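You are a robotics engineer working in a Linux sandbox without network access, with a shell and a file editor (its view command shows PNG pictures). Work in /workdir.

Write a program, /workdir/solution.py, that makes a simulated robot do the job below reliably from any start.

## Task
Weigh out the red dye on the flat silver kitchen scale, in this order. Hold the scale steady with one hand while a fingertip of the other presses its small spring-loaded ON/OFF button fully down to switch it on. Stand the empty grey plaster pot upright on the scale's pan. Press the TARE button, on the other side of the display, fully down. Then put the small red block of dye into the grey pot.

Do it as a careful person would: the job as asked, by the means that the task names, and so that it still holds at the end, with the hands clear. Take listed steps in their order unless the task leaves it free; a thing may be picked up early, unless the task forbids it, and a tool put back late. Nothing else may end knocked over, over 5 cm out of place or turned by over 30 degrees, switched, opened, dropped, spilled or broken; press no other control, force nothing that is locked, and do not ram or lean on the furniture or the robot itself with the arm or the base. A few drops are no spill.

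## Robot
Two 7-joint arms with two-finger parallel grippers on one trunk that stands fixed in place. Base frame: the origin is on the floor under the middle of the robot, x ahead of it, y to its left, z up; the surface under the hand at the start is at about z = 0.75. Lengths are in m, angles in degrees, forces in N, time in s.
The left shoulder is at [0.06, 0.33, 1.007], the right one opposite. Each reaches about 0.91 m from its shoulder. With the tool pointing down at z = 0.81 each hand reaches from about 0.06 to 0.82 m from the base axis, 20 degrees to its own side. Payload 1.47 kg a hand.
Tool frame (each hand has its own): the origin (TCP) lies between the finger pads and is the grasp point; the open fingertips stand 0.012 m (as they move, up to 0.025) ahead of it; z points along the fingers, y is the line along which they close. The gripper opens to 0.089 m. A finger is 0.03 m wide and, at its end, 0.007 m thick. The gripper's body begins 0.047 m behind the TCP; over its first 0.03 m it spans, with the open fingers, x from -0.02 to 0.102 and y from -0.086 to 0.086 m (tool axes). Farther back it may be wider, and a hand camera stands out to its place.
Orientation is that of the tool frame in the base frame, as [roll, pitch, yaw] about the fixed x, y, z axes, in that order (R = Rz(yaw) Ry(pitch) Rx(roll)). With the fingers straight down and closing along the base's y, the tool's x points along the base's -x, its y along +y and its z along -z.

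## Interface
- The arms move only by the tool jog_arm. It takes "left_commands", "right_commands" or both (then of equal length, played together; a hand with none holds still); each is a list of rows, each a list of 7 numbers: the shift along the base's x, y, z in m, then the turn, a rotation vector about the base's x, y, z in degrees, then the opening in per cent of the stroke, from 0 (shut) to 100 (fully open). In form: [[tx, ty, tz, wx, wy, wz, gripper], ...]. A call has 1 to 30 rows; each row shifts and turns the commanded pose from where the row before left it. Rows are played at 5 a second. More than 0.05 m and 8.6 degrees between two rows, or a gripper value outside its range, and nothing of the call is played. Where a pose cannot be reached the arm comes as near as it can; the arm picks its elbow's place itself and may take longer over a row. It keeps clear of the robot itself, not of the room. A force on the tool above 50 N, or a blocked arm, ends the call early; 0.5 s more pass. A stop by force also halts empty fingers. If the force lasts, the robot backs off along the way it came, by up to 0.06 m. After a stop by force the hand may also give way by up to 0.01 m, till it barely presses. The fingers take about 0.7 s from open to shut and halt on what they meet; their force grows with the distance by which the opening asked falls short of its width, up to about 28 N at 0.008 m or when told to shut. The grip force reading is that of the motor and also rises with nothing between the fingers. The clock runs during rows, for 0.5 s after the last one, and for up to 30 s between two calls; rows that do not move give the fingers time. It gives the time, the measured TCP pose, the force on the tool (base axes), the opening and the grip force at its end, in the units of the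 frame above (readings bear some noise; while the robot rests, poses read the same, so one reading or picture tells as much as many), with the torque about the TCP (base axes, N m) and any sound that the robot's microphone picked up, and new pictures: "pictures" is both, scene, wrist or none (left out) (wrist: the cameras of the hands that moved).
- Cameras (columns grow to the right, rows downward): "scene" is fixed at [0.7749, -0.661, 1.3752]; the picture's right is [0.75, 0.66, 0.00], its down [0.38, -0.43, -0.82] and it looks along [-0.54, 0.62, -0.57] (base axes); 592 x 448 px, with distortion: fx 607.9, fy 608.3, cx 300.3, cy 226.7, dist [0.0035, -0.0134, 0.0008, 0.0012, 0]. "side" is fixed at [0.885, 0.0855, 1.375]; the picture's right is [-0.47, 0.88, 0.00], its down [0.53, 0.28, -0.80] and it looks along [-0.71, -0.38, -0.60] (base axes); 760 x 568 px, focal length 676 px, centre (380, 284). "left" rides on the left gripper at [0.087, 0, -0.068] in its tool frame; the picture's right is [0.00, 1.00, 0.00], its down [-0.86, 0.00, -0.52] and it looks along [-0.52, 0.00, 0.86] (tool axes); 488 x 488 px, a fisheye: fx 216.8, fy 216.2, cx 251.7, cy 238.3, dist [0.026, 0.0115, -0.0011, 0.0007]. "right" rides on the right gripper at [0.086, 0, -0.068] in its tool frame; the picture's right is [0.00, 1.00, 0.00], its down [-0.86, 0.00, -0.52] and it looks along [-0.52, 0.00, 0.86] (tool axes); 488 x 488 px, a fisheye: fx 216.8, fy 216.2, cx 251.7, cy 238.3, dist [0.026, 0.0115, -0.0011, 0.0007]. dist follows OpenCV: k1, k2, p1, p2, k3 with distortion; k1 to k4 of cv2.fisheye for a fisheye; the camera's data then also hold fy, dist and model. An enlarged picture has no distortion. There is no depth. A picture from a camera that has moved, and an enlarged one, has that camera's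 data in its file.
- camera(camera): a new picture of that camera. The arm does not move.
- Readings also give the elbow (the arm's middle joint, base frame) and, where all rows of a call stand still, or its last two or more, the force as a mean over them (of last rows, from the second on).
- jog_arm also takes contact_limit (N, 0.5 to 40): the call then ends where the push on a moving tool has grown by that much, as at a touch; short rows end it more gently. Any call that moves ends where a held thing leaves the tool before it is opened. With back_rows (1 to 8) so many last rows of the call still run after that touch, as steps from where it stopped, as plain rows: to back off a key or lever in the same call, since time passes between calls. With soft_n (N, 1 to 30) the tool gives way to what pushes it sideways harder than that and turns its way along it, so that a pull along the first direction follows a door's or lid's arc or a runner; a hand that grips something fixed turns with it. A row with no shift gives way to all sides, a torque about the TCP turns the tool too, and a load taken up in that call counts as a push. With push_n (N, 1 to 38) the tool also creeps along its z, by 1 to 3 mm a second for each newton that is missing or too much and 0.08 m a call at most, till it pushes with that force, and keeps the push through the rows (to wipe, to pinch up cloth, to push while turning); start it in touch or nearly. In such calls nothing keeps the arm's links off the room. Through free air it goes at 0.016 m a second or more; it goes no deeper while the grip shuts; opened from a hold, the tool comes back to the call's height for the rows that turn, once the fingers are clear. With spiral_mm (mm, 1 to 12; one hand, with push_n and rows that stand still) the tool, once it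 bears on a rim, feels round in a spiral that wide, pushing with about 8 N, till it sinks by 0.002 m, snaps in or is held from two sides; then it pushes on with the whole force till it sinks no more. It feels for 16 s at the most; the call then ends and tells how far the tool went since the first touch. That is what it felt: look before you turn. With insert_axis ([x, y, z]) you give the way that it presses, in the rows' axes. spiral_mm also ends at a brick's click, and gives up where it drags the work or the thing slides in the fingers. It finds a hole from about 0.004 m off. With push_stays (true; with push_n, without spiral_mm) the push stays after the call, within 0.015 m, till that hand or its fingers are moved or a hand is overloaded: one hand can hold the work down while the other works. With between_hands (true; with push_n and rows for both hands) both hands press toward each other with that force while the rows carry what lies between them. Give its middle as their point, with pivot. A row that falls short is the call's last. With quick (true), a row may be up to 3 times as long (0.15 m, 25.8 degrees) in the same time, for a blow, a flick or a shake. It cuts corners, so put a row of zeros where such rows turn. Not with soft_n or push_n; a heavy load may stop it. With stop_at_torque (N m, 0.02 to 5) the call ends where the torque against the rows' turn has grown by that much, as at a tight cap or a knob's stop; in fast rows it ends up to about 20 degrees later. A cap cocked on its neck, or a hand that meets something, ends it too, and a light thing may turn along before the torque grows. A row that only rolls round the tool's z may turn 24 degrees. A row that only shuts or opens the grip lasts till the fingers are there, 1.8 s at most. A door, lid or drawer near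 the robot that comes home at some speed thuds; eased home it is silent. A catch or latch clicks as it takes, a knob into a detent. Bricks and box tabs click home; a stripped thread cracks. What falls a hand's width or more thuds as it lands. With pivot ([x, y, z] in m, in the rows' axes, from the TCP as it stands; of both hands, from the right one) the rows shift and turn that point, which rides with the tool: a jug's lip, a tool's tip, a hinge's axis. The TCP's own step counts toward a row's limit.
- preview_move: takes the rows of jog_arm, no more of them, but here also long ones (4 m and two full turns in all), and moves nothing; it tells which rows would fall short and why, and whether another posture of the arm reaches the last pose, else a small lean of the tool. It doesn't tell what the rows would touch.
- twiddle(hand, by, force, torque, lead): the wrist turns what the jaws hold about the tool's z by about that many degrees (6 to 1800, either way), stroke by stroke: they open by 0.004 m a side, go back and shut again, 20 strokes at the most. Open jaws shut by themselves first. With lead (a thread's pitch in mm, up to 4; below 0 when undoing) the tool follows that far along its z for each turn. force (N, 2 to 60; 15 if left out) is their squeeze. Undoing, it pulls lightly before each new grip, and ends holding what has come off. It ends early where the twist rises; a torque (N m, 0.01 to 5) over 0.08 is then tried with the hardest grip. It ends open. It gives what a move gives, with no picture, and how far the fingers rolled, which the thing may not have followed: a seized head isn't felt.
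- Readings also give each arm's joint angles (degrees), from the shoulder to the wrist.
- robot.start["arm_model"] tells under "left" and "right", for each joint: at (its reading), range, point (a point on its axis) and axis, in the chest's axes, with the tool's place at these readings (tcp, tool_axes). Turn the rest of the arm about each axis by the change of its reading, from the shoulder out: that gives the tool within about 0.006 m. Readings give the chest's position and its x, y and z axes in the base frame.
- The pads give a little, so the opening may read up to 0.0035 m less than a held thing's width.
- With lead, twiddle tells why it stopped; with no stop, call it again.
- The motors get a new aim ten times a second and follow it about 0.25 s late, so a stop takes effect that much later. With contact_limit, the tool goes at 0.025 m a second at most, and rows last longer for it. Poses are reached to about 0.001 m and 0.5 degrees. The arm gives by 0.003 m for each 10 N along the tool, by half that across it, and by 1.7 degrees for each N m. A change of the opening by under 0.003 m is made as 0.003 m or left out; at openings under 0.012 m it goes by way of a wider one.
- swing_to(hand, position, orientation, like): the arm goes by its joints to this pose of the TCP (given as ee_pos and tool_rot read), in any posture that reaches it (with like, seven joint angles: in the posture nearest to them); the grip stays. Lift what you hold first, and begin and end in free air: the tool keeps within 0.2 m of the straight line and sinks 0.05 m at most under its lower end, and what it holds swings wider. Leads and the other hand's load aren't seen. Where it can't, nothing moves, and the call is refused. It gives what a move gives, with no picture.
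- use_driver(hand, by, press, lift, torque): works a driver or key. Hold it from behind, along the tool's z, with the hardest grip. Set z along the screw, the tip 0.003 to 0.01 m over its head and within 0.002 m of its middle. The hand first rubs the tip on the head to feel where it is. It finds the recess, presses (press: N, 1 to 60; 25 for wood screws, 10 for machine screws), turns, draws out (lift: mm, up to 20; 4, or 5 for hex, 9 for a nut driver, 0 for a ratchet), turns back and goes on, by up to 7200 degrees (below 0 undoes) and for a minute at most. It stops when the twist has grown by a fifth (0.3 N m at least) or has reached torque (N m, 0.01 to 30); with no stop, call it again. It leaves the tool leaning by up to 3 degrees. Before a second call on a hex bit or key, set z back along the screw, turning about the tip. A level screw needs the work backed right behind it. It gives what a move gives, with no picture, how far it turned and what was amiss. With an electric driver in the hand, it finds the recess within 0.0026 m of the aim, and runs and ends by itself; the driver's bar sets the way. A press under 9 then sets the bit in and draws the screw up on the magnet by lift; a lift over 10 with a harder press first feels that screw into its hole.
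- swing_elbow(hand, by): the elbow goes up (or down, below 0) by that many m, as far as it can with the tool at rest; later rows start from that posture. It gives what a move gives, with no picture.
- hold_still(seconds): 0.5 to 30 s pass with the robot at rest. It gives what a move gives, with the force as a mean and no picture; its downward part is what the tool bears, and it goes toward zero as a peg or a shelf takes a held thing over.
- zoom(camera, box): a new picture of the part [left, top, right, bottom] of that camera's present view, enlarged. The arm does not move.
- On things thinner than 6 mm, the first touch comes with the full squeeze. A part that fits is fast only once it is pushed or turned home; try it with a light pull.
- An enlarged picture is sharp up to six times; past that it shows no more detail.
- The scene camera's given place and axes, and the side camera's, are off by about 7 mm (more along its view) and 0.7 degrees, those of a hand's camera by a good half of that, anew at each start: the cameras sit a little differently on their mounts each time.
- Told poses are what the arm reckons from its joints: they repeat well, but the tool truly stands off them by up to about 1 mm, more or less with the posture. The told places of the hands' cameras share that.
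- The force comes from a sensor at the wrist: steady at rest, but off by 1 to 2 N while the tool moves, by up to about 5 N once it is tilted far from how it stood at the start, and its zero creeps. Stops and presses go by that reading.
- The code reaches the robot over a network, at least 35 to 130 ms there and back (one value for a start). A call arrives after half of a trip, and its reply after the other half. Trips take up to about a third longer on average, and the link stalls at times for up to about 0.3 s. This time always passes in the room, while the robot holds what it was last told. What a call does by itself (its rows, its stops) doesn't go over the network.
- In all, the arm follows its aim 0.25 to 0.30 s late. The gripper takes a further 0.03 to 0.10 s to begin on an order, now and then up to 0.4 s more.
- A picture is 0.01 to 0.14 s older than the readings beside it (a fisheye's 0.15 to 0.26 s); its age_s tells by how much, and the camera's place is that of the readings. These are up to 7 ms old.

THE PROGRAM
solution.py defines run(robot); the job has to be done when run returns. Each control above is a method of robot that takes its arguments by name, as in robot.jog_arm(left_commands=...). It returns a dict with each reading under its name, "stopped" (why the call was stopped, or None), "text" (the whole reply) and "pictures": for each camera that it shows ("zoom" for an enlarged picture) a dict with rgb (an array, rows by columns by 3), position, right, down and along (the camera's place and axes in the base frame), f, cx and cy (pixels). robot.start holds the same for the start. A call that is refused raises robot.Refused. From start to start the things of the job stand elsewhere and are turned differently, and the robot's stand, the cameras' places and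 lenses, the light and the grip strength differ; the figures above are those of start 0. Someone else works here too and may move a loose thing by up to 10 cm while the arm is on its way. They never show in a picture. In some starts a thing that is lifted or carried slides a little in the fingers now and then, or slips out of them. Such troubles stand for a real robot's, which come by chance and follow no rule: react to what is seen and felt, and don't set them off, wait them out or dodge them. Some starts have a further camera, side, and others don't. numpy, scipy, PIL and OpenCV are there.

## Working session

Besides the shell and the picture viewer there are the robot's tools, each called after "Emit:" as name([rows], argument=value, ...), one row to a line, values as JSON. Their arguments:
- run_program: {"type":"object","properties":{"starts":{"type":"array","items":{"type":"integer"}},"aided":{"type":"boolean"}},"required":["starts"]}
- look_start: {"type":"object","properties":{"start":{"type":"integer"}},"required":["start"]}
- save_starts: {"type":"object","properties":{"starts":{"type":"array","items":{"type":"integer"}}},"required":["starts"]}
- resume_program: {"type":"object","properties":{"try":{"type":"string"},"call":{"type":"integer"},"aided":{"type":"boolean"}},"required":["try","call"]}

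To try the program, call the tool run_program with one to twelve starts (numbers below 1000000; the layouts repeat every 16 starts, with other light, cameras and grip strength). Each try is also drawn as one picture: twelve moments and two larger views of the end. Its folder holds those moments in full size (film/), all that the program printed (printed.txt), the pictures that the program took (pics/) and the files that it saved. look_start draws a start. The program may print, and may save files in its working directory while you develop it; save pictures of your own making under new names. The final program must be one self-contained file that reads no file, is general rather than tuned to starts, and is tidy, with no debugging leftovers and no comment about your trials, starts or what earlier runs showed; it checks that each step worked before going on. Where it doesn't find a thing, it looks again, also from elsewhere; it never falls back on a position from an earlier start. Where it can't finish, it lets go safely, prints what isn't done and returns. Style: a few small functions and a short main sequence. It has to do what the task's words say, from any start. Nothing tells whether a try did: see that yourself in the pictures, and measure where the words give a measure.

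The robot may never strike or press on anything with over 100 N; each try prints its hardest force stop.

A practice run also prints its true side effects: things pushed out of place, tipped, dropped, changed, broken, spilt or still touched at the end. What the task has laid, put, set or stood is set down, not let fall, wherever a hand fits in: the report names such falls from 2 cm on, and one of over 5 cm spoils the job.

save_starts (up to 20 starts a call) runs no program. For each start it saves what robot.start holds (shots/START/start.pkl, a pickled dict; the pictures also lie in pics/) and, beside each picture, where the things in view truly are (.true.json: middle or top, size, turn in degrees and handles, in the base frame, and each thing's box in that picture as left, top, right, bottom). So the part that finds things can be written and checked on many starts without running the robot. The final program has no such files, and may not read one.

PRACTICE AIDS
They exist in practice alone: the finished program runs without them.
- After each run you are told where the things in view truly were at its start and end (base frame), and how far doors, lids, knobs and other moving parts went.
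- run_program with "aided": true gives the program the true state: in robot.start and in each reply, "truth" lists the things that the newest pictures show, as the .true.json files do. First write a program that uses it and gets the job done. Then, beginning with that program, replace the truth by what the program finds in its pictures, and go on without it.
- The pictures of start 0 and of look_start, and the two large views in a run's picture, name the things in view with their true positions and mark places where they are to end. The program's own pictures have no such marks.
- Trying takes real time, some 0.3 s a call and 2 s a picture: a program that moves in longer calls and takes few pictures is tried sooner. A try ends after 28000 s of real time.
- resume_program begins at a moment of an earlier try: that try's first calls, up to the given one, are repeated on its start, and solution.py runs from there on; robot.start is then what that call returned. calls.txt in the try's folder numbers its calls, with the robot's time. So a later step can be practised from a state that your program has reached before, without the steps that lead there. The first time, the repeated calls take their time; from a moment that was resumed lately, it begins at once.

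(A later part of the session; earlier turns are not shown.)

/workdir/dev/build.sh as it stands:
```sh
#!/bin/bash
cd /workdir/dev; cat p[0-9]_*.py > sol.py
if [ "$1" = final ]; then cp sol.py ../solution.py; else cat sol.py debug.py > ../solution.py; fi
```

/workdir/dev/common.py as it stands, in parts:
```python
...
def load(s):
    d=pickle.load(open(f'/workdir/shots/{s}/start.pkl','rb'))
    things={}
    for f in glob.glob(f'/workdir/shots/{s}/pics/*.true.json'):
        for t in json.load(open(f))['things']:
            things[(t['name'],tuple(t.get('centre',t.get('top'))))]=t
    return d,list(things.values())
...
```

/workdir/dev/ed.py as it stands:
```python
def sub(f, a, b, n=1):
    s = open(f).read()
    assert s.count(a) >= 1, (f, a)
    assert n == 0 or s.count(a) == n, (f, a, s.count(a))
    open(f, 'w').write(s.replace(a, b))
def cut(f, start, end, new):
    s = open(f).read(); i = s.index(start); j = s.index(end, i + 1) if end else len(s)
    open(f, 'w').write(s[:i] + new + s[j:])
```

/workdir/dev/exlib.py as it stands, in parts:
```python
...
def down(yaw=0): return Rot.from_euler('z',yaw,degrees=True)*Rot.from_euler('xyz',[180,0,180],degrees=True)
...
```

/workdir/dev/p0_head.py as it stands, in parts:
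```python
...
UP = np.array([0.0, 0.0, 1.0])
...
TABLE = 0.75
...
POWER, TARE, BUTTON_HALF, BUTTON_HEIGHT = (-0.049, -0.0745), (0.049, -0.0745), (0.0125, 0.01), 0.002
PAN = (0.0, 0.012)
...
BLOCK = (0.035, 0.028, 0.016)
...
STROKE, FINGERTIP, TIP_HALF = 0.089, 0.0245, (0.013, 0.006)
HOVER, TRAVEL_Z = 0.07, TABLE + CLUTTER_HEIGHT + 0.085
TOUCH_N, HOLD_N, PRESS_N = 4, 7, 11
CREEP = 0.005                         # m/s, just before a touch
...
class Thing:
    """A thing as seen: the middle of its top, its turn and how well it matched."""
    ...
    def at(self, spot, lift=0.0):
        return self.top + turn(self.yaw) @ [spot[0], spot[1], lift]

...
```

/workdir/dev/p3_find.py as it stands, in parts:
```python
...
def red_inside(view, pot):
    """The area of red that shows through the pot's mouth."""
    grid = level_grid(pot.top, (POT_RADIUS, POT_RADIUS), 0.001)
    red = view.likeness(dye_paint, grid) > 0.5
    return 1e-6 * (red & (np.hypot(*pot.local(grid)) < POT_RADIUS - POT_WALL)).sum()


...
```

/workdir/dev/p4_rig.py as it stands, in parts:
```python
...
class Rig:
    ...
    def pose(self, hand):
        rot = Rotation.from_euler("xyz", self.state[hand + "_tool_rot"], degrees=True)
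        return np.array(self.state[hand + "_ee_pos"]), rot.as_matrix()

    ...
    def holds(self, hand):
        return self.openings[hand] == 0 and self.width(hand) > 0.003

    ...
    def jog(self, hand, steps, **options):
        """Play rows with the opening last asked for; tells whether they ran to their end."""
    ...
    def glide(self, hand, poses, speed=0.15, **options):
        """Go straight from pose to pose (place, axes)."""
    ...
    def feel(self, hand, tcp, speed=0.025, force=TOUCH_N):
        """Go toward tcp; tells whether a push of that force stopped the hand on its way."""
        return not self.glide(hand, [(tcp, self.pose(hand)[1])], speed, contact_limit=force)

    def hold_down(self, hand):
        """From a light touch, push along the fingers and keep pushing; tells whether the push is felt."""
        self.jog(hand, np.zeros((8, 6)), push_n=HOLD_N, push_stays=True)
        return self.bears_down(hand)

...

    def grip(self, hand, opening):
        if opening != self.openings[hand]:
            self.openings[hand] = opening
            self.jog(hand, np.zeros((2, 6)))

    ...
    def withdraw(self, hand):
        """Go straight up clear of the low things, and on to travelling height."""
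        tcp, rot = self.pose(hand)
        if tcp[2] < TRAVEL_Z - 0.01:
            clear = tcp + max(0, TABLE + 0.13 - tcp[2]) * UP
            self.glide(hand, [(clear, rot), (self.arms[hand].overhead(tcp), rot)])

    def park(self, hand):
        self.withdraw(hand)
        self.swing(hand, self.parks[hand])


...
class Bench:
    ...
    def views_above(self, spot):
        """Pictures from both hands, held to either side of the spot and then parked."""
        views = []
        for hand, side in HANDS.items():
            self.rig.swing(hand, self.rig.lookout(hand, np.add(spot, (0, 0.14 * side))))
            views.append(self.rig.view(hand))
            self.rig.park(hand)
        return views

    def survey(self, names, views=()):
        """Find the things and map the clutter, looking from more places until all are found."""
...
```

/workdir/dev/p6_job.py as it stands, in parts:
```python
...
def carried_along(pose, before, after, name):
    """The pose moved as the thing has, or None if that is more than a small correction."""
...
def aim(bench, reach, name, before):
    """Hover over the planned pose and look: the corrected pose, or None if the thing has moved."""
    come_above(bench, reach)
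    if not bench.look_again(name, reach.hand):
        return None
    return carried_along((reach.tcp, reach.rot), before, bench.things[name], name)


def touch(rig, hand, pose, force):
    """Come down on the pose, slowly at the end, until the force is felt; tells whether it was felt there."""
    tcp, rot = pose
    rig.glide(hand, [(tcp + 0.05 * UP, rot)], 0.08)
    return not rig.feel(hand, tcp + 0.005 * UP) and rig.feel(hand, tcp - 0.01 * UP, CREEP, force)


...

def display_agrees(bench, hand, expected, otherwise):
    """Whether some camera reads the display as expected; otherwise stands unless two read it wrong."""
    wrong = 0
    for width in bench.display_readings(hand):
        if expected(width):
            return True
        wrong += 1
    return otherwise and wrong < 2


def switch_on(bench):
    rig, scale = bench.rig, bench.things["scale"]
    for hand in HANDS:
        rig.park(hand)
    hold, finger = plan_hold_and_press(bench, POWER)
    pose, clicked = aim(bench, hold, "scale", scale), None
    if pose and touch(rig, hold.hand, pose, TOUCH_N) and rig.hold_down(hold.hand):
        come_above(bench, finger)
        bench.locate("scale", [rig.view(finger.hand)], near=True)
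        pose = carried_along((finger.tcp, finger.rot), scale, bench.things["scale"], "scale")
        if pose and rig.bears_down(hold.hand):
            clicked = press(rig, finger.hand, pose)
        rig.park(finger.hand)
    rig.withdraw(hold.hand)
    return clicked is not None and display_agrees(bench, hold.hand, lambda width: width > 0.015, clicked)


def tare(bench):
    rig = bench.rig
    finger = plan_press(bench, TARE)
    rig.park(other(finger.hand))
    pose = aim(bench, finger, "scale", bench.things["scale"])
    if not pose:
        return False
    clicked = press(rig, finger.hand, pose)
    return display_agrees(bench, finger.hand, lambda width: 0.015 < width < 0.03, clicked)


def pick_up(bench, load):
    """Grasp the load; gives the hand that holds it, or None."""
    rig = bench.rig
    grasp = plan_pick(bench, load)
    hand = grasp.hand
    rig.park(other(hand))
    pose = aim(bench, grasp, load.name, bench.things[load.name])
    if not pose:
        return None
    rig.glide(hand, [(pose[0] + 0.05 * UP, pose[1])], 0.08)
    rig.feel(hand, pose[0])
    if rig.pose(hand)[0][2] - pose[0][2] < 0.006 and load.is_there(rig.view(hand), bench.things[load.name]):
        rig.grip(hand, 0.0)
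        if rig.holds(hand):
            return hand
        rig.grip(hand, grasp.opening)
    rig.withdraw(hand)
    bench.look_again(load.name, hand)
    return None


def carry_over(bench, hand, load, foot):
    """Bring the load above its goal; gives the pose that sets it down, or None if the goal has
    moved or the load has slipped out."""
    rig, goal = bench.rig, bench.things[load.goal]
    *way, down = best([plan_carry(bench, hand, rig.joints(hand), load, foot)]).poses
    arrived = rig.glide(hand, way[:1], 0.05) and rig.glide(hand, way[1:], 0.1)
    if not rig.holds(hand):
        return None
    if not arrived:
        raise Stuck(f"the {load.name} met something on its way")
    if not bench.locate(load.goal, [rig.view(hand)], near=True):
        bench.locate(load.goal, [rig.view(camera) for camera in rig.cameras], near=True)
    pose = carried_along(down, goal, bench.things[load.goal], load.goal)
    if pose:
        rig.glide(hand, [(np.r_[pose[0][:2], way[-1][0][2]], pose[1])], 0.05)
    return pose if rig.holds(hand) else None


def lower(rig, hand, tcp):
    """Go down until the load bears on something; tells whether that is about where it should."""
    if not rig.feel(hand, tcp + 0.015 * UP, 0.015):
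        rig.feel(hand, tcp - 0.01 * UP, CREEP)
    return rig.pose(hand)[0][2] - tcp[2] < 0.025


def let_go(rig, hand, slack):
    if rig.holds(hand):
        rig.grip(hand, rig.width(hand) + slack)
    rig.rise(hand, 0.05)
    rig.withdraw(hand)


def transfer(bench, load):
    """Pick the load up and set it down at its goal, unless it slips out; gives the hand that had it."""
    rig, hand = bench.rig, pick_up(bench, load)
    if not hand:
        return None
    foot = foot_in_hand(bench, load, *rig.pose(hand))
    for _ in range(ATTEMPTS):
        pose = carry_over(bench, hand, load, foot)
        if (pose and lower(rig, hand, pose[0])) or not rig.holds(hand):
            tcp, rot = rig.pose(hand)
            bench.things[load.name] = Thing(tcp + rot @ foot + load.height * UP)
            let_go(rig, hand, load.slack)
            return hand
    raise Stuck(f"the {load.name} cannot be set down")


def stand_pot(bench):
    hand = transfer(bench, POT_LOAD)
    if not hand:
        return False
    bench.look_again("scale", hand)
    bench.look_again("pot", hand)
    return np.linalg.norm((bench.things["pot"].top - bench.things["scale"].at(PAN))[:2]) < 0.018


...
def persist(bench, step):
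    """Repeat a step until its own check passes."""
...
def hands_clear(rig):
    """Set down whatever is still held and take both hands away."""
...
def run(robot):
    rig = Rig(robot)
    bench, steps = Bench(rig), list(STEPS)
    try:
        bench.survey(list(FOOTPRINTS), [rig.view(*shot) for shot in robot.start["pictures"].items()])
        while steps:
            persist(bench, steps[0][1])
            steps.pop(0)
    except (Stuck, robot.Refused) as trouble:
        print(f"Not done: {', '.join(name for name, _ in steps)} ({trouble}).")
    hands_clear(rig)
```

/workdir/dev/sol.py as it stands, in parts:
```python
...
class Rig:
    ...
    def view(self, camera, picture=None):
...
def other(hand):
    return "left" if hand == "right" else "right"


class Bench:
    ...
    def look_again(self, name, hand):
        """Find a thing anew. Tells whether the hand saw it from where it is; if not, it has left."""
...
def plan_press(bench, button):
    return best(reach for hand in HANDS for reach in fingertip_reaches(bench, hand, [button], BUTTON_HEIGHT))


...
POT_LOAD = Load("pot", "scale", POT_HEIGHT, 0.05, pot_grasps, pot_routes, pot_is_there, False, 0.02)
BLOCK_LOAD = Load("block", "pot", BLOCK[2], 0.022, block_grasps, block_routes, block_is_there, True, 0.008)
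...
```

```bash
cd /workdir/dev; cat p3_find.py
```

```text
def camera_error(view, tcp, rot, width):
    """How far (tool frame) a hand camera sits from its told place, by the outline of the open fingers."""
    pad, back = width / 2, width / 2 + 0.0063
    edges = [((0.015, back, 0.011), (0.015, back, -0.004), (0, 1, 0)),
             ((0.015, pad + 0.0015, 0.012), (0.015, back - 0.001, 0.012), (0, 0, 1)),
             ((-0.015, pad, 0.006), (-0.015, pad, -0.02), (0, -1, 0))]
    points = np.array([np.linspace(a, b, 8) * (1, s, 1) for a, b, _ in edges for s in (1, -1)]).reshape(-1, 3)
    outward = np.repeat([np.multiply(n, (1, s, 1)) for *_, n in edges for s in (1, -1)], 8, 0)
    shade, error = np.sqrt(view.rgb.mean(2)), np.zeros(3)
    for step in (0.001, 0.0002):
        errors = error + step * (np.indices((25,) * 3).reshape(3, -1).T - 12)
        outer, inner = (view.read(shade, tcp + (points + gap * outward - errors[:, None]) @ rot.T)
                        for gap in (0.0006, -0.0006))
        error = errors[(outer - inner).sum(1).argmax()]
    return error


def red_blocks(view, centre, half, step):
    """Red things of the block's size that stand on the level patch round centre."""
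    grid = level_grid(centre, half, step)
    red = np.minimum(view.likeness(dye_paint, grid), view.likeness(dye_paint, grid + BLOCK[2] * UP))
    red *= view.read(view.valid, grid)
    blocks = []
    for outline in cv2.findContours(np.uint8(red > 0.5), cv2.RETR_EXTERNAL, cv2.CHAIN_APPROX_NONE)[0]:
        middle, sides, yaw = cv2.minAreaRect(outline)
        fill = cv2.contourArea(outline) / (sides[0] * sides[1] + 1e-6)
        misfit = np.hypot(*(step * (np.sort(sides)[::-1] + 0.5) - BLOCK[:2]))
        top = grid[0, 0] + [step * middle[0], step * middle[1], BLOCK[2]]
        blocks.append(Thing(top, yaw + 90 * (sides[1] > sides[0]), fill * np.exp(-(misfit / 0.015) ** 2)))
    return [block for block in blocks if block.score > 0.2]


def find_scale(views, centre, half, yaw=None):
    """The scale, turned in any way or, if a yaw is given, roughly like that."""
    quarters = [0, 90, 180, 270] if yaw is None else [0]
    yaws = (yaw or 0) + np.add.outer(quarters, np.arange(-45, 45, 5)).ravel()
    rough = match(views, SCALE_SHAPE, np.r_[centre[:2], TABLE + SCALE_HEIGHT], half, 0.003, yaws)
    yaws = rough.yaw + np.add.outer(quarters, np.arange(-4, 5)).ravel()
    return match(views, SCALE_SHAPE, rough.top, (0.021, 0.021), 0.0015, yaws)


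def find_pot(views, centre, half, scale):
    """The pot's rim, whether it stands on the table, on the scale or half on it."""
    rough = max((match(views, POT_SHAPE, np.r_[centre[:2], TABLE + lift + POT_HEIGHT], half, 0.003, [0])
                 for lift in (0, SCALE_HEIGHT / 2, SCALE_HEIGHT)), key=lambda fit: fit.score)
    beside = box_distance(*scale.local(rough.top), *FOOTPRINTS["scale"])
    lift = SCALE_HEIGHT * (1 if beside < 0 else 0.5 if beside < 0.035 else 0)
    return match(views, POT_SHAPE, np.r_[rough.top[:2], TABLE + lift + POT_HEIGHT], (0.02, 0.02), 0.001, [0])


def find_block(views, centre, half, scale):
    """The red block that most views agree on, on the table or on the scale."""
    blocks = [block for view in views for lift in (0, SCALE_HEIGHT)
              for block in red_blocks(view, np.r_[centre[:2], TABLE + lift], half, max(half) / 400)
              if (box_distance(*scale.local(block.top), SCALE_HALF) - 0.005) * (1 if lift else -1) < 0.005]
    backed = [replace(block, score=sum(b.score for b in blocks if np.linalg.norm(b.top - block.top) < 0.017)
                      / max(1, len(views) / 2)) for block in blocks]
    return max(backed, key=lambda block: block.score, default=Thing(centre))


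def pot_is_there(view, pot):
    return match([view], POT_SHAPE, pot.top, (0.014, 0.014), 0.001, [0]).score > 0.28


def block_is_there(view, block):
    inside = level_grid(block.top - BLOCK[2] / 2 * UP, FOOTPRINTS["block"][0], 0.001, block.yaw)
    return view.likeness(dye_paint, inside).mean() > 0.5


def digits_width(view, scale):
    """How wide the figures on the display are: 0 if it is blank, None if it is hidden or in glare."""
    step = 0.0004
    grid = level_grid(scale.at(DISPLAY), (0.021, 0.018), step, scale.yaw)
    shade = view.read(view.rgb, grid)[..., 1]
    line = np.abs(scale.local(grid)[1][:, 0] - DISPLAY[1]) < 0.006
    ground = cv2.morphologyEx(shade[line], cv2.MORPH_CLOSE, np.ones((1, 15)))
    frame = np.median(shade / np.median(ground, 0), 1).min()
    if view.read(view.valid, grid).min() < 0.99 or frame > 0.7 or ground.min() < 0.25 * ground.max():
        return None
    columns = np.flatnonzero((shade[line] < 0.78 * ground).mean(0) > 0.15)
    return step * np.ptp(columns) if len(columns) > 15 else 0.0


def red_inside(view, pot):
    """The area of red that shows through the pot's mouth."""
    grid = level_grid(pot.top, (POT_RADIUS, POT_RADIUS), 0.001)
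    red = view.likeness(dye_paint, grid) > 0.5
    return 1e-6 * (red & (np.hypot(*pot.local(grid)) < POT_RADIUS - POT_WALL)).sum()


def bare_table(view):
    """For each pixel, the angle to the nearest one that shows anything but bare table."""
    light, green, blue = cv2.GaussianBlur(view.tones, (0, 0), 1.0).transpose(2, 0, 1)
    shade = np.minimum(light, 0)
    thin = cv2.morphologyEx(light, cv2.MORPH_BLACKHAT, np.ones((9, 9)))
    bare = ((light > -0.8) & (thin < 0.06 - 0.1 * shade) & (np.abs(green - 0.25 * shade) < 0.12)
            & (np.abs(blue - 0.18 * shade - 0.03) < 0.09) & (view.valid > 0))
    bare[[0, -1]] = bare[:, [0, -1]] = False
    return cv2.distanceTransform(np.uint8(bare), cv2.DIST_L2, 3) / view.camera["f"]


class Clutter:
    """Heights of what stands on the table: all space that no view has shown to be empty."""
    CELL = 0.008

    def __init__(self):
        self.grid = level_grid(np.array([0.55, 0, TABLE]), (0.44, 0.72), self.CELL)
        self.space = self.grid + np.arange(0, 0.2, self.CELL)[:, None, None, None] * UP
        self.empty = np.zeros(self.space.shape[:3], bool)
        self.unexplained = np.ones(self.grid.shape[:2], bool)
        self.distances = None

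    def carve(self, views, things):
        points = self.space.reshape(-1, *self.space.shape[2:])
        for view in views:
            gap = view.read(bare_table(view), points) * np.linalg.norm(points - view.camera["position"], axis=-1)
            self.empty |= gap.reshape(self.empty.shape) > (0.008 if view.camera.get("model") == "fisheye" else 0.018)
        outlines = cv2.findContours(np.uint8(self.empty[0]), cv2.RETR_EXTERNAL, cv2.CHAIN_APPROX_SIMPLE)[0]
        table = cv2.fillConvexPoly(np.zeros(self.grid.shape[:2], np.uint8),
                                   cv2.convexHull(max(outlines, key=cv2.contourArea)), 1)
        for name, thing in things.items():
            self.unexplained &= box_distance(*thing.local(self.grid), *FOOTPRINTS[name]) > 0.022
        standing = self.unexplained & (cv2.erode(table, np.ones((5, 5))) > 0) & ~self.empty[0]
        self.heights = self.CELL * (self.empty.cumsum(0) <= 2).sum(0) * standing
        self.heights[self.heights > 0.14] = CLUTTER_HEIGHT
        levels = np.arange(0, 0.4, self.CELL)
        self.distances = ndimage.distance_transform_edt(levels[:, None, None] >= self.heights, self.CELL)

    def distance(self, points):
        cells = np.moveaxis((points - self.grid[0, 0])[..., ::-1] / self.CELL, -1, 0)
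        return ndimage.map_coordinates(self.distances, cells, order=1, cval=1.0)
```

```bash
cd /workdir/dev; cat > /tmp/e1.py <<'EOF'
from ed import *
sub('p0_head.py', 'TOUCH_N, HOLD_N, PRESS_N = 4, 7, 11', 'TOUCH_N, HOLD_N, PRESS_N = 4, 7, 12')
cut('p4_rig.py', '    def hold_down(self, hand):', '    def grip(self, hand, opening):', '''    def push(self, hand, force, **options):
        """Push along the fingers, from a touch or nearly; gives what was heard meanwhile."""
        self.jog(hand, np.zeros((9, 6)), push_n=force, **options)
        return str(self.state.get("heard"))

    def bears_down(self, hand, force):
        return self.state[hand + "_ft_force"][2] > force / 2

''')
cut('p6_job.py', 'def touch(rig, hand, pose, force):', 'def display_agrees', '''def come_close(rig, hand, pose):
    """Stop just short of the pose; tells whether the way there was free."""
    tcp, rot = pose
    short = tcp - 0.005 * rot[:, 2]
    return rig.glide(hand, [(short + 0.045 * UP, rot)], 0.08) and not rig.feel(hand, short)


def hold_down(rig, hand, pose):
    """Lay the fingertips on the scale and keep them pushing; tells whether the push is felt."""
    if come_close(rig, hand, pose) and rig.feel(hand, pose[0] + 0.01 * pose[1][:, 2], CREEP):
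        rig.push(hand, HOLD_N, push_stays=True)
        return rig.bears_down(hand, HOLD_N)
    return False


def press(rig, hand, pose):
    """Press a button, lightly at first, and let it go; tells whether it clicked and took the full push."""
    pressed = False
    if come_close(rig, hand, pose):
        sounds = rig.push(hand, TOUCH_N + 1) + rig.push(hand, PRESS_N)
        pressed = "click" in sounds and rig.bears_down(hand, PRESS_N)
    rig.withdraw(hand)
    return pressed


''')
sub('p6_job.py', 'if pose and touch(rig, hold.hand, pose, TOUCH_N) and rig.hold_down(hold.hand):', 'if pose and hold_down(rig, hold.hand, pose):')
sub('p6_job.py', 'rig.bears_down(hold.hand):', 'rig.bears_down(hold.hand, HOLD_N):')
cut('p6_job.py', '''    pose = carried_along(down, goal, bench.things[load.goal], load.goal)''', 'def lower', '''    return down[0] if np.linalg.norm(bench.things[load.goal].top - goal.top) < 0.02 else None


''')
sub('p6_job.py', 'gives the pose that sets it down', 'gives the place of the tool that sets it down')
sub('p6_job.py', '''        pose = carry_over(bench, hand, load, foot)
        if (pose and lower(rig, hand, pose[0])) or not rig.holds(hand):''', '''        down = carry_over(bench, hand, load, foot)
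        if (down is not None and lower(rig, hand, down)) or not rig.holds(hand):''')
cut('p6_job.py', '''            tcp, rot = rig.pose(hand)
            set_down''', '        rig.park(hand)\n\n\ndef run', '''            lower(rig, hand, np.r_[rig.pose(hand)[0][:2], TABLE + FINGERTIP + 0.008])
            let_go(rig, hand, 0.012)
''')
EOF
PYTHONPATH=. python3 /tmp/e1.py; sed -n 95,150p p6_job.py; grep -h -A3 "press" ../runs/011_start14/log.txt | cut -c1-220 | head -40
```

```text
    hand = grasp.hand
    rig.park(other(hand))
    pose = aim(bench, grasp, load.name, bench.things[load.name])
    if not pose:
        return None
    rig.glide(hand, [(pose[0] + 0.05 * UP, pose[1])], 0.08)
    rig.feel(hand, pose[0])
    if rig.pose(hand)[0][2] - pose[0][2] < 0.006 and load.is_there(rig.view(hand), bench.things[load.name]):
        rig.grip(hand, 0.0)
        if rig.holds(hand):
            return hand
        rig.grip(hand, grasp.opening)
    rig.withdraw(hand)
    bench.look_again(load.name, hand)
    return None


def carry_over(bench, hand, load, foot):
    """Bring the load above its goal; gives the place of the tool that sets it down, or None if the goal has
    moved or the load has slipped out."""
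    rig, goal = bench.rig, bench.things[load.goal]
    *way, down = best([plan_carry(bench, hand, rig.joints(hand), load, foot)]).poses
    arrived = rig.glide(hand, way[:1], 0.05) and rig.glide(hand, way[1:], 0.1)
    if not rig.holds(hand):
        return None
    if not arrived:
        raise Stuck(f"the {load.name} met something on its way")
    if not bench.locate(load.goal, [rig.view(hand)], near=True):
        bench.locate(load.goal, [rig.view(camera) for camera in rig.cameras], near=True)
    return down[0] if np.linalg.norm(bench.things[load.goal].top - goal.top) < 0.02 else None


def lower(rig, hand, tcp):
    """Go down until the load bears on something; tells whether that is about where it should."""
    if not rig.feel(hand, tcp + 0.015 * UP, 0.015):
        rig.feel(hand, tcp - 0.01 * UP, CREEP)
    return rig.pose(hand)[0][2] - tcp[2] < 0.025


def let_go(rig, hand, slack):
    if rig.holds(hand):
        rig.grip(hand, rig.width(hand) + slack)
    rig.rise(hand, 0.05)
    rig.withdraw(hand)


def transfer(bench, load):
    """Pick the load up and set it down at its goal, unless it slips out; gives the hand that had it."""
    rig, hand = bench.rig, pick_up(bench, load)
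    if not hand:
        return None
    foot = foot_in_hand(bench, load, *rig.pose(hand))
    for _ in range(ATTEMPTS):
        down = carry_over(bench, hand, load, foot)
        if (down is not None and lower(rig, hand, down)) or not rig.holds(hand):
            tcp, rot = rig.pose(hand)
PLAN press right cost 0.00 lean 0 tcp [ 0.3676 -0.0271  0.7945] q [45, 10, 0, 137, 0, 33, 45] (6.4s)
    39.2 grip<come_above<aim l [0.4198, 0.4502, 1.1202] F [0.2, -0.5, 0.0] w 0.0 [-18, -18, 0, 110, 0, 88, 52]    
    41.6 swing<come_above<aim l [0.2306, 0.0834, 1.0699] F [0.0, -0.4, -0.2] w 0.0 [54, -35, 1, 131, 1, 84, 55]    
    43.8 glide<come_above<aim l [0.2261, 0.0893, 0.8585] F [-0.2, -0.6, -0.2] w 0.0 [53, -26, 2, 161, 2, 45, 54]    
--
    59.4 glide<push_at<press r [0.368, -0.0269, 0.8427] F [0.3, 0.2, 0.2] w 0.0 [41, 4, 3, 135, 0, 41, 44]    
    61.8 glide<feel<push_at r [0.3672, -0.0257, 0.8023] F [0.4, -0.1, -0.2] w 0.0 [41, 9, 4, 136, -1, 34, 45]    
    63.1 push<push_at<press r [0.3678, -0.025, 0.7938] F [0.5, 0.0, 1.7] w 0.0 [41, 10, 4, 136, -1, 33, 45] HEARD click STOP row 4 (right hand): the force on the tool passed its limit at 50 N (t otherF [-0.5, -0.1, 0.8] 
    65.7 glide<withdraw<press r [0.3677, -0.0256, 1.0695] F [0.4, -0.1, -0.4] w 0.0 [39, -9, 5, 110, 1, 79, 43]    
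    67.6 swing<park<switch_on r [0.4195, -0.4512, 1.1208] F [0.5, 0.0, -0.1] w 0.0 [-18, -18, 0, 110, 0, 88, 51]    
    70.4 glide<withdraw<switch_on l [0.228, 0.0825, 1.0694] F [0.2, -0.4, -0.2] w 0.0 [52, -35, 3, 132, 2, 84, 54]    
DISPLAY 17 left 0.0236 fit 0.91
--
    109.7 glide<push_at<press r [0.4075, 0.0636, 0.8421] F [0.5, -0.4, 0.0] w 0.0 [48, 19, 1, 114, -1, 47, 90]    
    111.9 glide<feel<push_at r [0.4074, 0.0639, 0.8031] F [0.4, 0.0, 0.2] w 0.0 [48, 23, 1, 115, -1, 42, 91]    
    114.4 push<push_at<press r [0.408, 0.0643, 0.7941] F [-2.8, -4.3, 13.0] w 0.0 [47, 24, 1, 115, -1, 40, 90] HEARD click  otherF [-0.2, -0.6, 0.3] 
    117.0 glide<withdraw<press r [0.4074, 0.0637, 1.0622] F [0.8, 0.0, -0.1] w 0.0 [46, 9, 2, 90, 0, 81, 90]    
DISPLAY 25 right 0.0244 fit 0.83
STEP press TARE True
PLAN pick block right cost 1.07 lean 8 tcp [ 0.301  -0.3938  0.7801] q [-16, -14, 0, 166, 3, 35, 9] (0.5s)
    119.4 grip<come_above<aim r [0.4072, 0.0636, 1.0626] F [0.7, 0.1, -0.1] w 0.0524 [46, 9, 2, 90, 0, 81, 90]    
    121.7 swing<come_above<aim r [0.3501, -0.4072, 1.0699] F [0.4, 0.1, -0.2] w 0.0524 [-16, -28, 0, 125, 1, 90, 11]    
```

```bash
cd /workdir; ls runs | tr '\n' ' '; cat dev/probe.py; for d in runs/010*; do echo $d; cat $d/printed.txt | cut -c1-200 | head -30; done
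```

```text
002_start0 003_start0 007_start0 007_start1 007_start4 008_start0 009_start1 009_start2 009_start3 009_start5 009_start6 009_start7 009_start8 009_start9 010_start0 011_start10 011_start11 011_start12 011_start13 011_start14 011_start15 011_start17 011_start19 011_start22 012_start18 012_start21 012_start24 012_start25 012_start30 012_start32 012_start35 012_start47 
def run(robot):
    np.set_printoptions(precision=4, suppress=True)
    rig = Rig(robot)
    t = [t for t in robot.start["truth"] if t["name"] == "kitchen scale"][0]
    sc = Thing(np.array([*t["centre"][:2], 0.768]), t["yaw"])
    for h in HANDS: rig.park(h)
    h = "right"; rig.grip(h, 0.0); arm = rig.arms[h]
    def go(way, lean, yaw, first=False):
        rot = Rotation.from_rotvec(turn(sc.yaw + way)[:, 0] * lean, degrees=True).as_matrix() @ pointing_down(sc.yaw + yaw)
        low = np.r_[np.clip(-rot[2, :2] / 0.05, -1, 1) * TIP_HALF, FINGERTIP]
        tcp = sc.at(TARE, BUTTON_HEIGHT) - rot @ low
        if first:
            rig.swing(h, arm.solve(arm.overhead(tcp)[None], rot[None])[0][0])
        rig.glide(h, [(tcp + 0.02 * UP, rot), (tcp - 0.008 * rot[:, 2], rot)])
        out = []
        for force in (7, 11, 16):
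            rig.jog(h, np.zeros((10, 6)), push_n=force, pictures="wrist")
            b = [t["now"] for t in rig.state["truth"] if t["name"] == "tare button"]
            p = rig.pose(h)[0] + rot @ low
            out.append("F %.1f z %.4f %s %s" % (rig.state[h + "_ft_force"][2], p[2], b, rig.state.get("heard")))
        print(way, lean, yaw, np.array(sc.local(p)), *out, sep=" | ")
        rig.rise(h, 0.02)
    go(0, 0, 180, True)
    for way in (0, 90, 180, 45, 225): go(way, 12, 180)
    go(0, 12, 150); go(180, 12, 150); go(90, 24, 150); go(0, 12, 90); go(180, 12, 90)
    rig.park(h)
runs/010_start0
0 | 0 | 180 | [ 0.048  -0.0736] | F 6.1 z 0.7688 [0.001] click | F 10.8 z 0.7688 [0.001] None | F 15.1 z 0.7688 [0.001] None
0 | 12 | 180 | [ 0.0484 -0.0746] | F 6.6 z 0.7683 [0.0009] click | F 11.2 z 0.7683 [0.001] None | F 17.2 z 0.7682 [0.001] None
90 | 12 | 180 | [ 0.0484 -0.0751] | F 6.0 z 0.7689 [0.001] click | F 10.5 z 0.7689 [0.001] None | F 15.1 z 0.7689 [0.001] None
180 | 12 | 180 | [ 0.0483 -0.0749] | F 7.7 z 0.7684 [0.0009] click | F 10.0 z 0.7684 [0.001] None | F 15.8 z 0.7683 [0.001] None
45 | 12 | 180 | [ 0.0481 -0.0743] | F 5.9 z 0.7687 [0.0008] click | F 10.5 z 0.7686 [0.0009] None | F 15.2 z 0.7685 [0.0009] None
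225 | 12 | 180 | [ 0.049 -0.075] | F 7.7 z 0.7685 [0.0008] click | F 10.1 z 0.7684 [0.0009] None | F 15.1 z 0.7683 [0.0009] None
0 | 12 | 150 | [ 0.0481 -0.075 ] | F 6.9 z 0.7685 [0.0008] click | F 11.7 z 0.7684 [0.0009] None | F 16.4 z 0.7683 [0.0009] None
180 | 12 | 150 | [ 0.0484 -0.0743] | F 7.6 z 0.7684 [0.0008] click | F 10.0 z 0.7684 [0.0009] None | F 14.6 z 0.7683 [0.0009] None
90 | 24 | 150 | [ 0.0475 -0.0752] | F 5.6 z 0.7687 [0.0008] click | F 9.1 z 0.7687 [0.0008] None | F 12.8 z 0.7686 [0.0009] None
0 | 12 | 90 | [ 0.0486 -0.0738] | F 7.0 z 0.7691 [0.001] click | F 9.4 z 0.7691 [0.001] None | F 16.7 z 0.7691 [0.001] None
180 | 12 | 90 | [ 0.0483 -0.0754] | F 6.1 z 0.7691 [0.001] click | F 10.2 z 0.7691 [0.001] None | F 15.0 z 0.7690 [0.001] None
```

```bash
cd /workdir; cut -c1-260 runs/003_start0/printed.txt | tail -40; ls runs/003_start0; tail -30 runs/003_start0/calls.txt | cut -c1-200
```

```text
23.8 left [0.4711, -0.0275, 0.7928] [-180.0, 0.0, 179.9] F [-0.2, 0.9, 4.4] T [0.03, 0.1, 0.01] w 0.0 21.4 [28.3, 28.3, 13.7, 110.4, -9.6, 42.4, -132.6] None
   extra {"left joints allow a turn about the tool's z of": [70.0, -340.0]}
[-2.2, -0.3, 6.3]
25.0 left [0.4711, -0.0275, 0.7928] [-180.0, 0.0, 179.9] F [-0.1, 1.1, 4.2] T [0.0, 0.1, 0.01] w 0.0 22.3 [28.3, 28.3, 13.7, 110.4, -9.6, 42.4, -132.6] None
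   extra {"left joints allow a turn about the tool's z of": [70.0, -340.0]}
[-2.1, -0.2, 6.4]
26.3 left [0.4711, -0.0275, 0.7928] [-180.0, 0.0, 179.9] F [-1.1, 1.9, 6.5] T [0.03, 0.11, 0.01] w 0.0 22.0 [28.3, 28.3, 13.7, 110.3, -9.6, 42.4, -132.6] None
   extra {"left joints allow a turn about the tool's z of": [70.0, -340.0]}
[-1.9, -0.3, 6.1]
27.4 left [0.471, -0.0264, 0.8166] [180.0, 0.0, -179.6] F [0.3, 0.0, 0.2] T [-0.01, 0.06, 0.0] w 0.0 22.7 [27.6, 25.6, 14.4, 110.0, -8.7, 45.4, -132.8] None
   extra {"left joints allow a turn about the tool's z of": [70.0, -340.0]}
29.6 left [0.4002, 0.0504, 1.0498] [180.0, 0.2, 179.9] F [0.6, 0.1, -0.1] T [-0.02, 0.07, -0.01] w 0.0 22.5 [22.1, -8.0, 16.1, 111.7, 2.2, 75.8, -142.5] None
30.9 right [0.3694, -0.1902, 0.8983] [-180.0, 0.1, 180.0] F [0.3, -0.2, 0.3] T [0.04, 0.05, -0.01] w 0.036 0.2 [-48.4, -52.0, 65.1, 145.2, 48.9, 71.5, 164.6] None
32.7 right [0.2624, -0.2855, 0.849] [179.9, 0.1, -179.9] F [0.4, 0.0, 0.6] T [-0.01, 0.06, 0.0] w 0.036 0.2 [-23.4, -61.6, 43.2, 173.7, 41.2, 66.2, 161.2] None
35.6 right [0.262, -0.2864, 0.8056] [-180.0, -0.1, 180.0] F [0.4, -0.2, 0.5] T [0.02, 0.06, 0.0] w 0.036 0.1 [-7.3, -43.0, 29.9, 178.9, 29.4, 44.0, 173.4] None
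37.4 right [0.2621, -0.2865, 0.8058] [-179.9, -0.1, 180.0] F [0.5, -0.1, 0.6] T [0.0, 0.11, -0.04] w 0.0112 27.7 [-7.3, -43.1, 30.0, 178.9, 29.3, 44.1, 173.5] None
   extra {"right joints allow a turn about the tool's z of": [0.0, -360.0]}
39.9 right [0.2629, -0.2854, 0.87] [179.8, -0.1, 180.0] F [-0.3, -0.7, -2.1] T [0.21, -0.06, 0.0] w 0.0112 28.2 [-19.3, -60.8, 35.1, 171.8, 33.0, 67.7, 165.7] None
   extra {"right joints allow a turn about the tool's z of": [30.0, -360.0]}
41.9 right [0.262, -0.286, 0.8701] [179.8, -0.1, 180.0] F [-0.2, -0.1, -2.1] T [0.12, -0.03, -0.01] w 0.0112 27.8 [-19.2, -61.1, 34.8, 172.0, 32.8, 67.9, 165.6] None
   extra {"right joints allow a turn about the tool's z of": [30.0, -360.0]}
44.0 right [0.3301, -0.1964, 0.8564] [-179.9, -0.2, -180.0] F [0.0, -0.4, 0.2] T [0.05, -0.01, 0.0] w 0.0 23.2 [-35.6, -46.5, 62.8, 155.6, 47.6, 60.9, 169.4] stopped in row 6 (right hand): the held thing left the tool; the commanded pose is now the measured on
   extra {"right joints allow a turn about the tool's z of": [20.0, -360.0], 'stopped in row 6 (right hand)': 'the held thing left the tool; the commanded pose is now the measured one'}
Traceback (most recent call last):
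  File "solution.py", line 65, in run
    extra(x.go('right',[0.424,-0.115+0.042,0.805],down(0),step=0.002,contact_limit=3))
          ~~~~^^^^^^^^^^^^^^^^^^^^^^^^^^^^^^^^^^^^^^^^^^^^^^^^^^^^^^^^^^^^^^^^^^^^^^^
  File "solution.py", line 16, in go
    s.last=s.r.jog_arm(**{h+'_commands':s.rows(h,p,R,g,step)},**k)
           ~~~~~~~~~~~^^^^^^^^^^^^^^^^^^^^^^^^^^^^^^^^^^^^^^^^^^^^
Refused: the rows must be a list of 1 to 30 entries
calls.txt
film
film.png
pics
printed.txt
solution.py
6 12.3 s jog_arm
7 12.4 s camera
8 12.5 s zoom
9 12.6 s camera
10 13.5 s jog_arm
11 14.8 s jog_arm
12 16.1 s jog_arm
13 17.3 s jog_arm
14 18.6 s jog_arm
15 19.9 s jog_arm
16 21.2 s jog_arm
17 22.5 s jog_arm
18 23.8 s jog_arm
19 25.0 s jog_arm
20 26.3 s jog_arm
21 26.4 s zoom
22 27.4 s jog_arm
23 27.6 s zoom
24 29.6 s jog_arm
25 30.9 s jog_arm
26 32.7 s jog_arm
27 35.6 s jog_arm
28 35.8 s camera
29 37.4 s jog_arm
30 37.5 s camera
31 39.9 s jog_arm
32 41.9 s jog_arm
33 42.0 s camera
34 42.2 s zoom
35 44.0 s jog_arm
```

```bash
cd /workdir/dev; cat > /tmp/e2.py <<'EOF'
from ed import *
cut('p3_find.py', '    backed = [replace(block', 'def pot_is_there', '''    if not blocks:
        return Thing(centre)
    groups = [[b for b in blocks if np.linalg.norm(b.top - block.top) < 0.017] for block in blocks]
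    group = max(groups, key=lambda members: sum(b.score for b in members))
    scores = np.array([b.score for b in group])
    return Thing(np.average([b.top for b in group], 0, scores), group[scores.argmax()].yaw,
                 scores.sum() / max(1, len(views) / 2))


''')
cut('p6_job.py', 'def tare(bench):', 'def pick_up', '')
cut('p6_job.py', 'def stand_pot(bench):', 'STEPS = ', '''def pot_on_pan(bench, hand, margin):
    """Look at the scale and the pot from above: whether the pot stands that near the pan's middle."""
    bench.rig.withdraw(hand)
    bench.look_again("scale", hand)
    bench.look_again("pot", hand)
    return np.linalg.norm((bench.things["pot"].top - bench.things["scale"].at(PAN))[:2]) < margin


def stand_pot(bench):
    hand = transfer(bench, POT_LOAD)
    return hand and pot_on_pan(bench, hand, 0.018)


def pot_stayed(bench, hand):
    """Whether the pot is still on the pan; if not, it is stood there again."""
    if pot_on_pan(bench, hand, 0.028):
        return True
    persist(bench, stand_pot)
    return False


def tare(bench):
    rig = bench.rig
    finger = plan_press(bench, TARE)
    rig.park(other(finger.hand))
    pose = aim(bench, finger, "scale", bench.things["scale"])
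    clicked = pose and press(rig, finger.hand, pose)
    return (pot_stayed(bench, finger.hand) and pose
            and display_agrees(bench, finger.hand, lambda width: 0.015 < width < 0.03, clicked))


def add_dye(bench):
    hand = transfer(bench, BLOCK_LOAD)
    if not hand:
        return False
    bench.look_again("pot", hand)
    if red_inside(bench.rig.view(hand), bench.things["pot"]) < 0.25 * BLOCK[0] * BLOCK[1]:
        bench.look_again("block", hand)
        return False
    pot_stayed(bench, hand)
    return True


''')
sub('p6_job.py', '''({trouble}).")
    hands_clear(rig)''', '''({trouble}).")
    try:
        hands_clear(rig)
    except (Stuck, robot.Refused) as trouble:
        print(f"Not done: park the hands ({trouble}).")''')
EOF
PYTHONPATH=. python3 /tmp/e2.py; ./build.sh; python3 -c "import sol"; cat t3.py | head -40
```

```text
from tviews import *
np.set_printoptions(precision=2,suppress=True,linewidth=200)
R={}
def ch(c): c=np.log(np.asarray(c)+10); return np.stack([c[...,1],c[...,1]-c[...,0],c[...,2]-c[...,1]],-1)
for s in range(76):
    d,th=load(s); S,P,B=tr(s); sc=Thing(np.array([*S['centre'][:2],0.768]),S['yaw'])
    for c,v in start_views(d,True).items():
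        def med(g):
            ok=v.read(v.valid,g)>0.99
            return np.median(ch(v.read(v.rgb,g)[ok]),0) if ok.mean()>0.9 else None
        g=level_grid(np.array([0.55,0,0.75]),(0.3,0.4),0.005); px=v.read(v.rgb,g)[v.read(v.valid,g)>0.99]
        px=px[px[:,1]>0.75*np.percentile(px[:,1],85)]; ref=np.median(ch(px),0)
        R.setdefault('ref abs',[]).append(ref)
        things={'pot':level_grid(np.array([*P['centre'][:2],0.804]),(0.03,0.03),0.002),'disp':level_grid(sc.at(DISPLAY),(0.015,0.003),0.001,sc.yaw),'pan':level_grid(sc.top,(0.05,0.05),0.002),'block':level_grid(np.array(B['centre']),(0.006,0.006),0.001)}
        C=get(th,'confetti paper cup')
        if C: things['cup']=level_grid(np.array([*C['centre'][:2],0.817]),(0.025,0.025),0.002)
        for n,g in things.items():
            m=med(g)
            if m is not None and m[0]>3.5 or (n=='block' and m is not None): R.setdefault(n+' abs',[]).append(m); R.setdefault(n+' rel',[]).append(m-ref)
for n,r in R.items(): print(n,*np.percentile(r,[1,10,50,90,99],axis=0).T)
```

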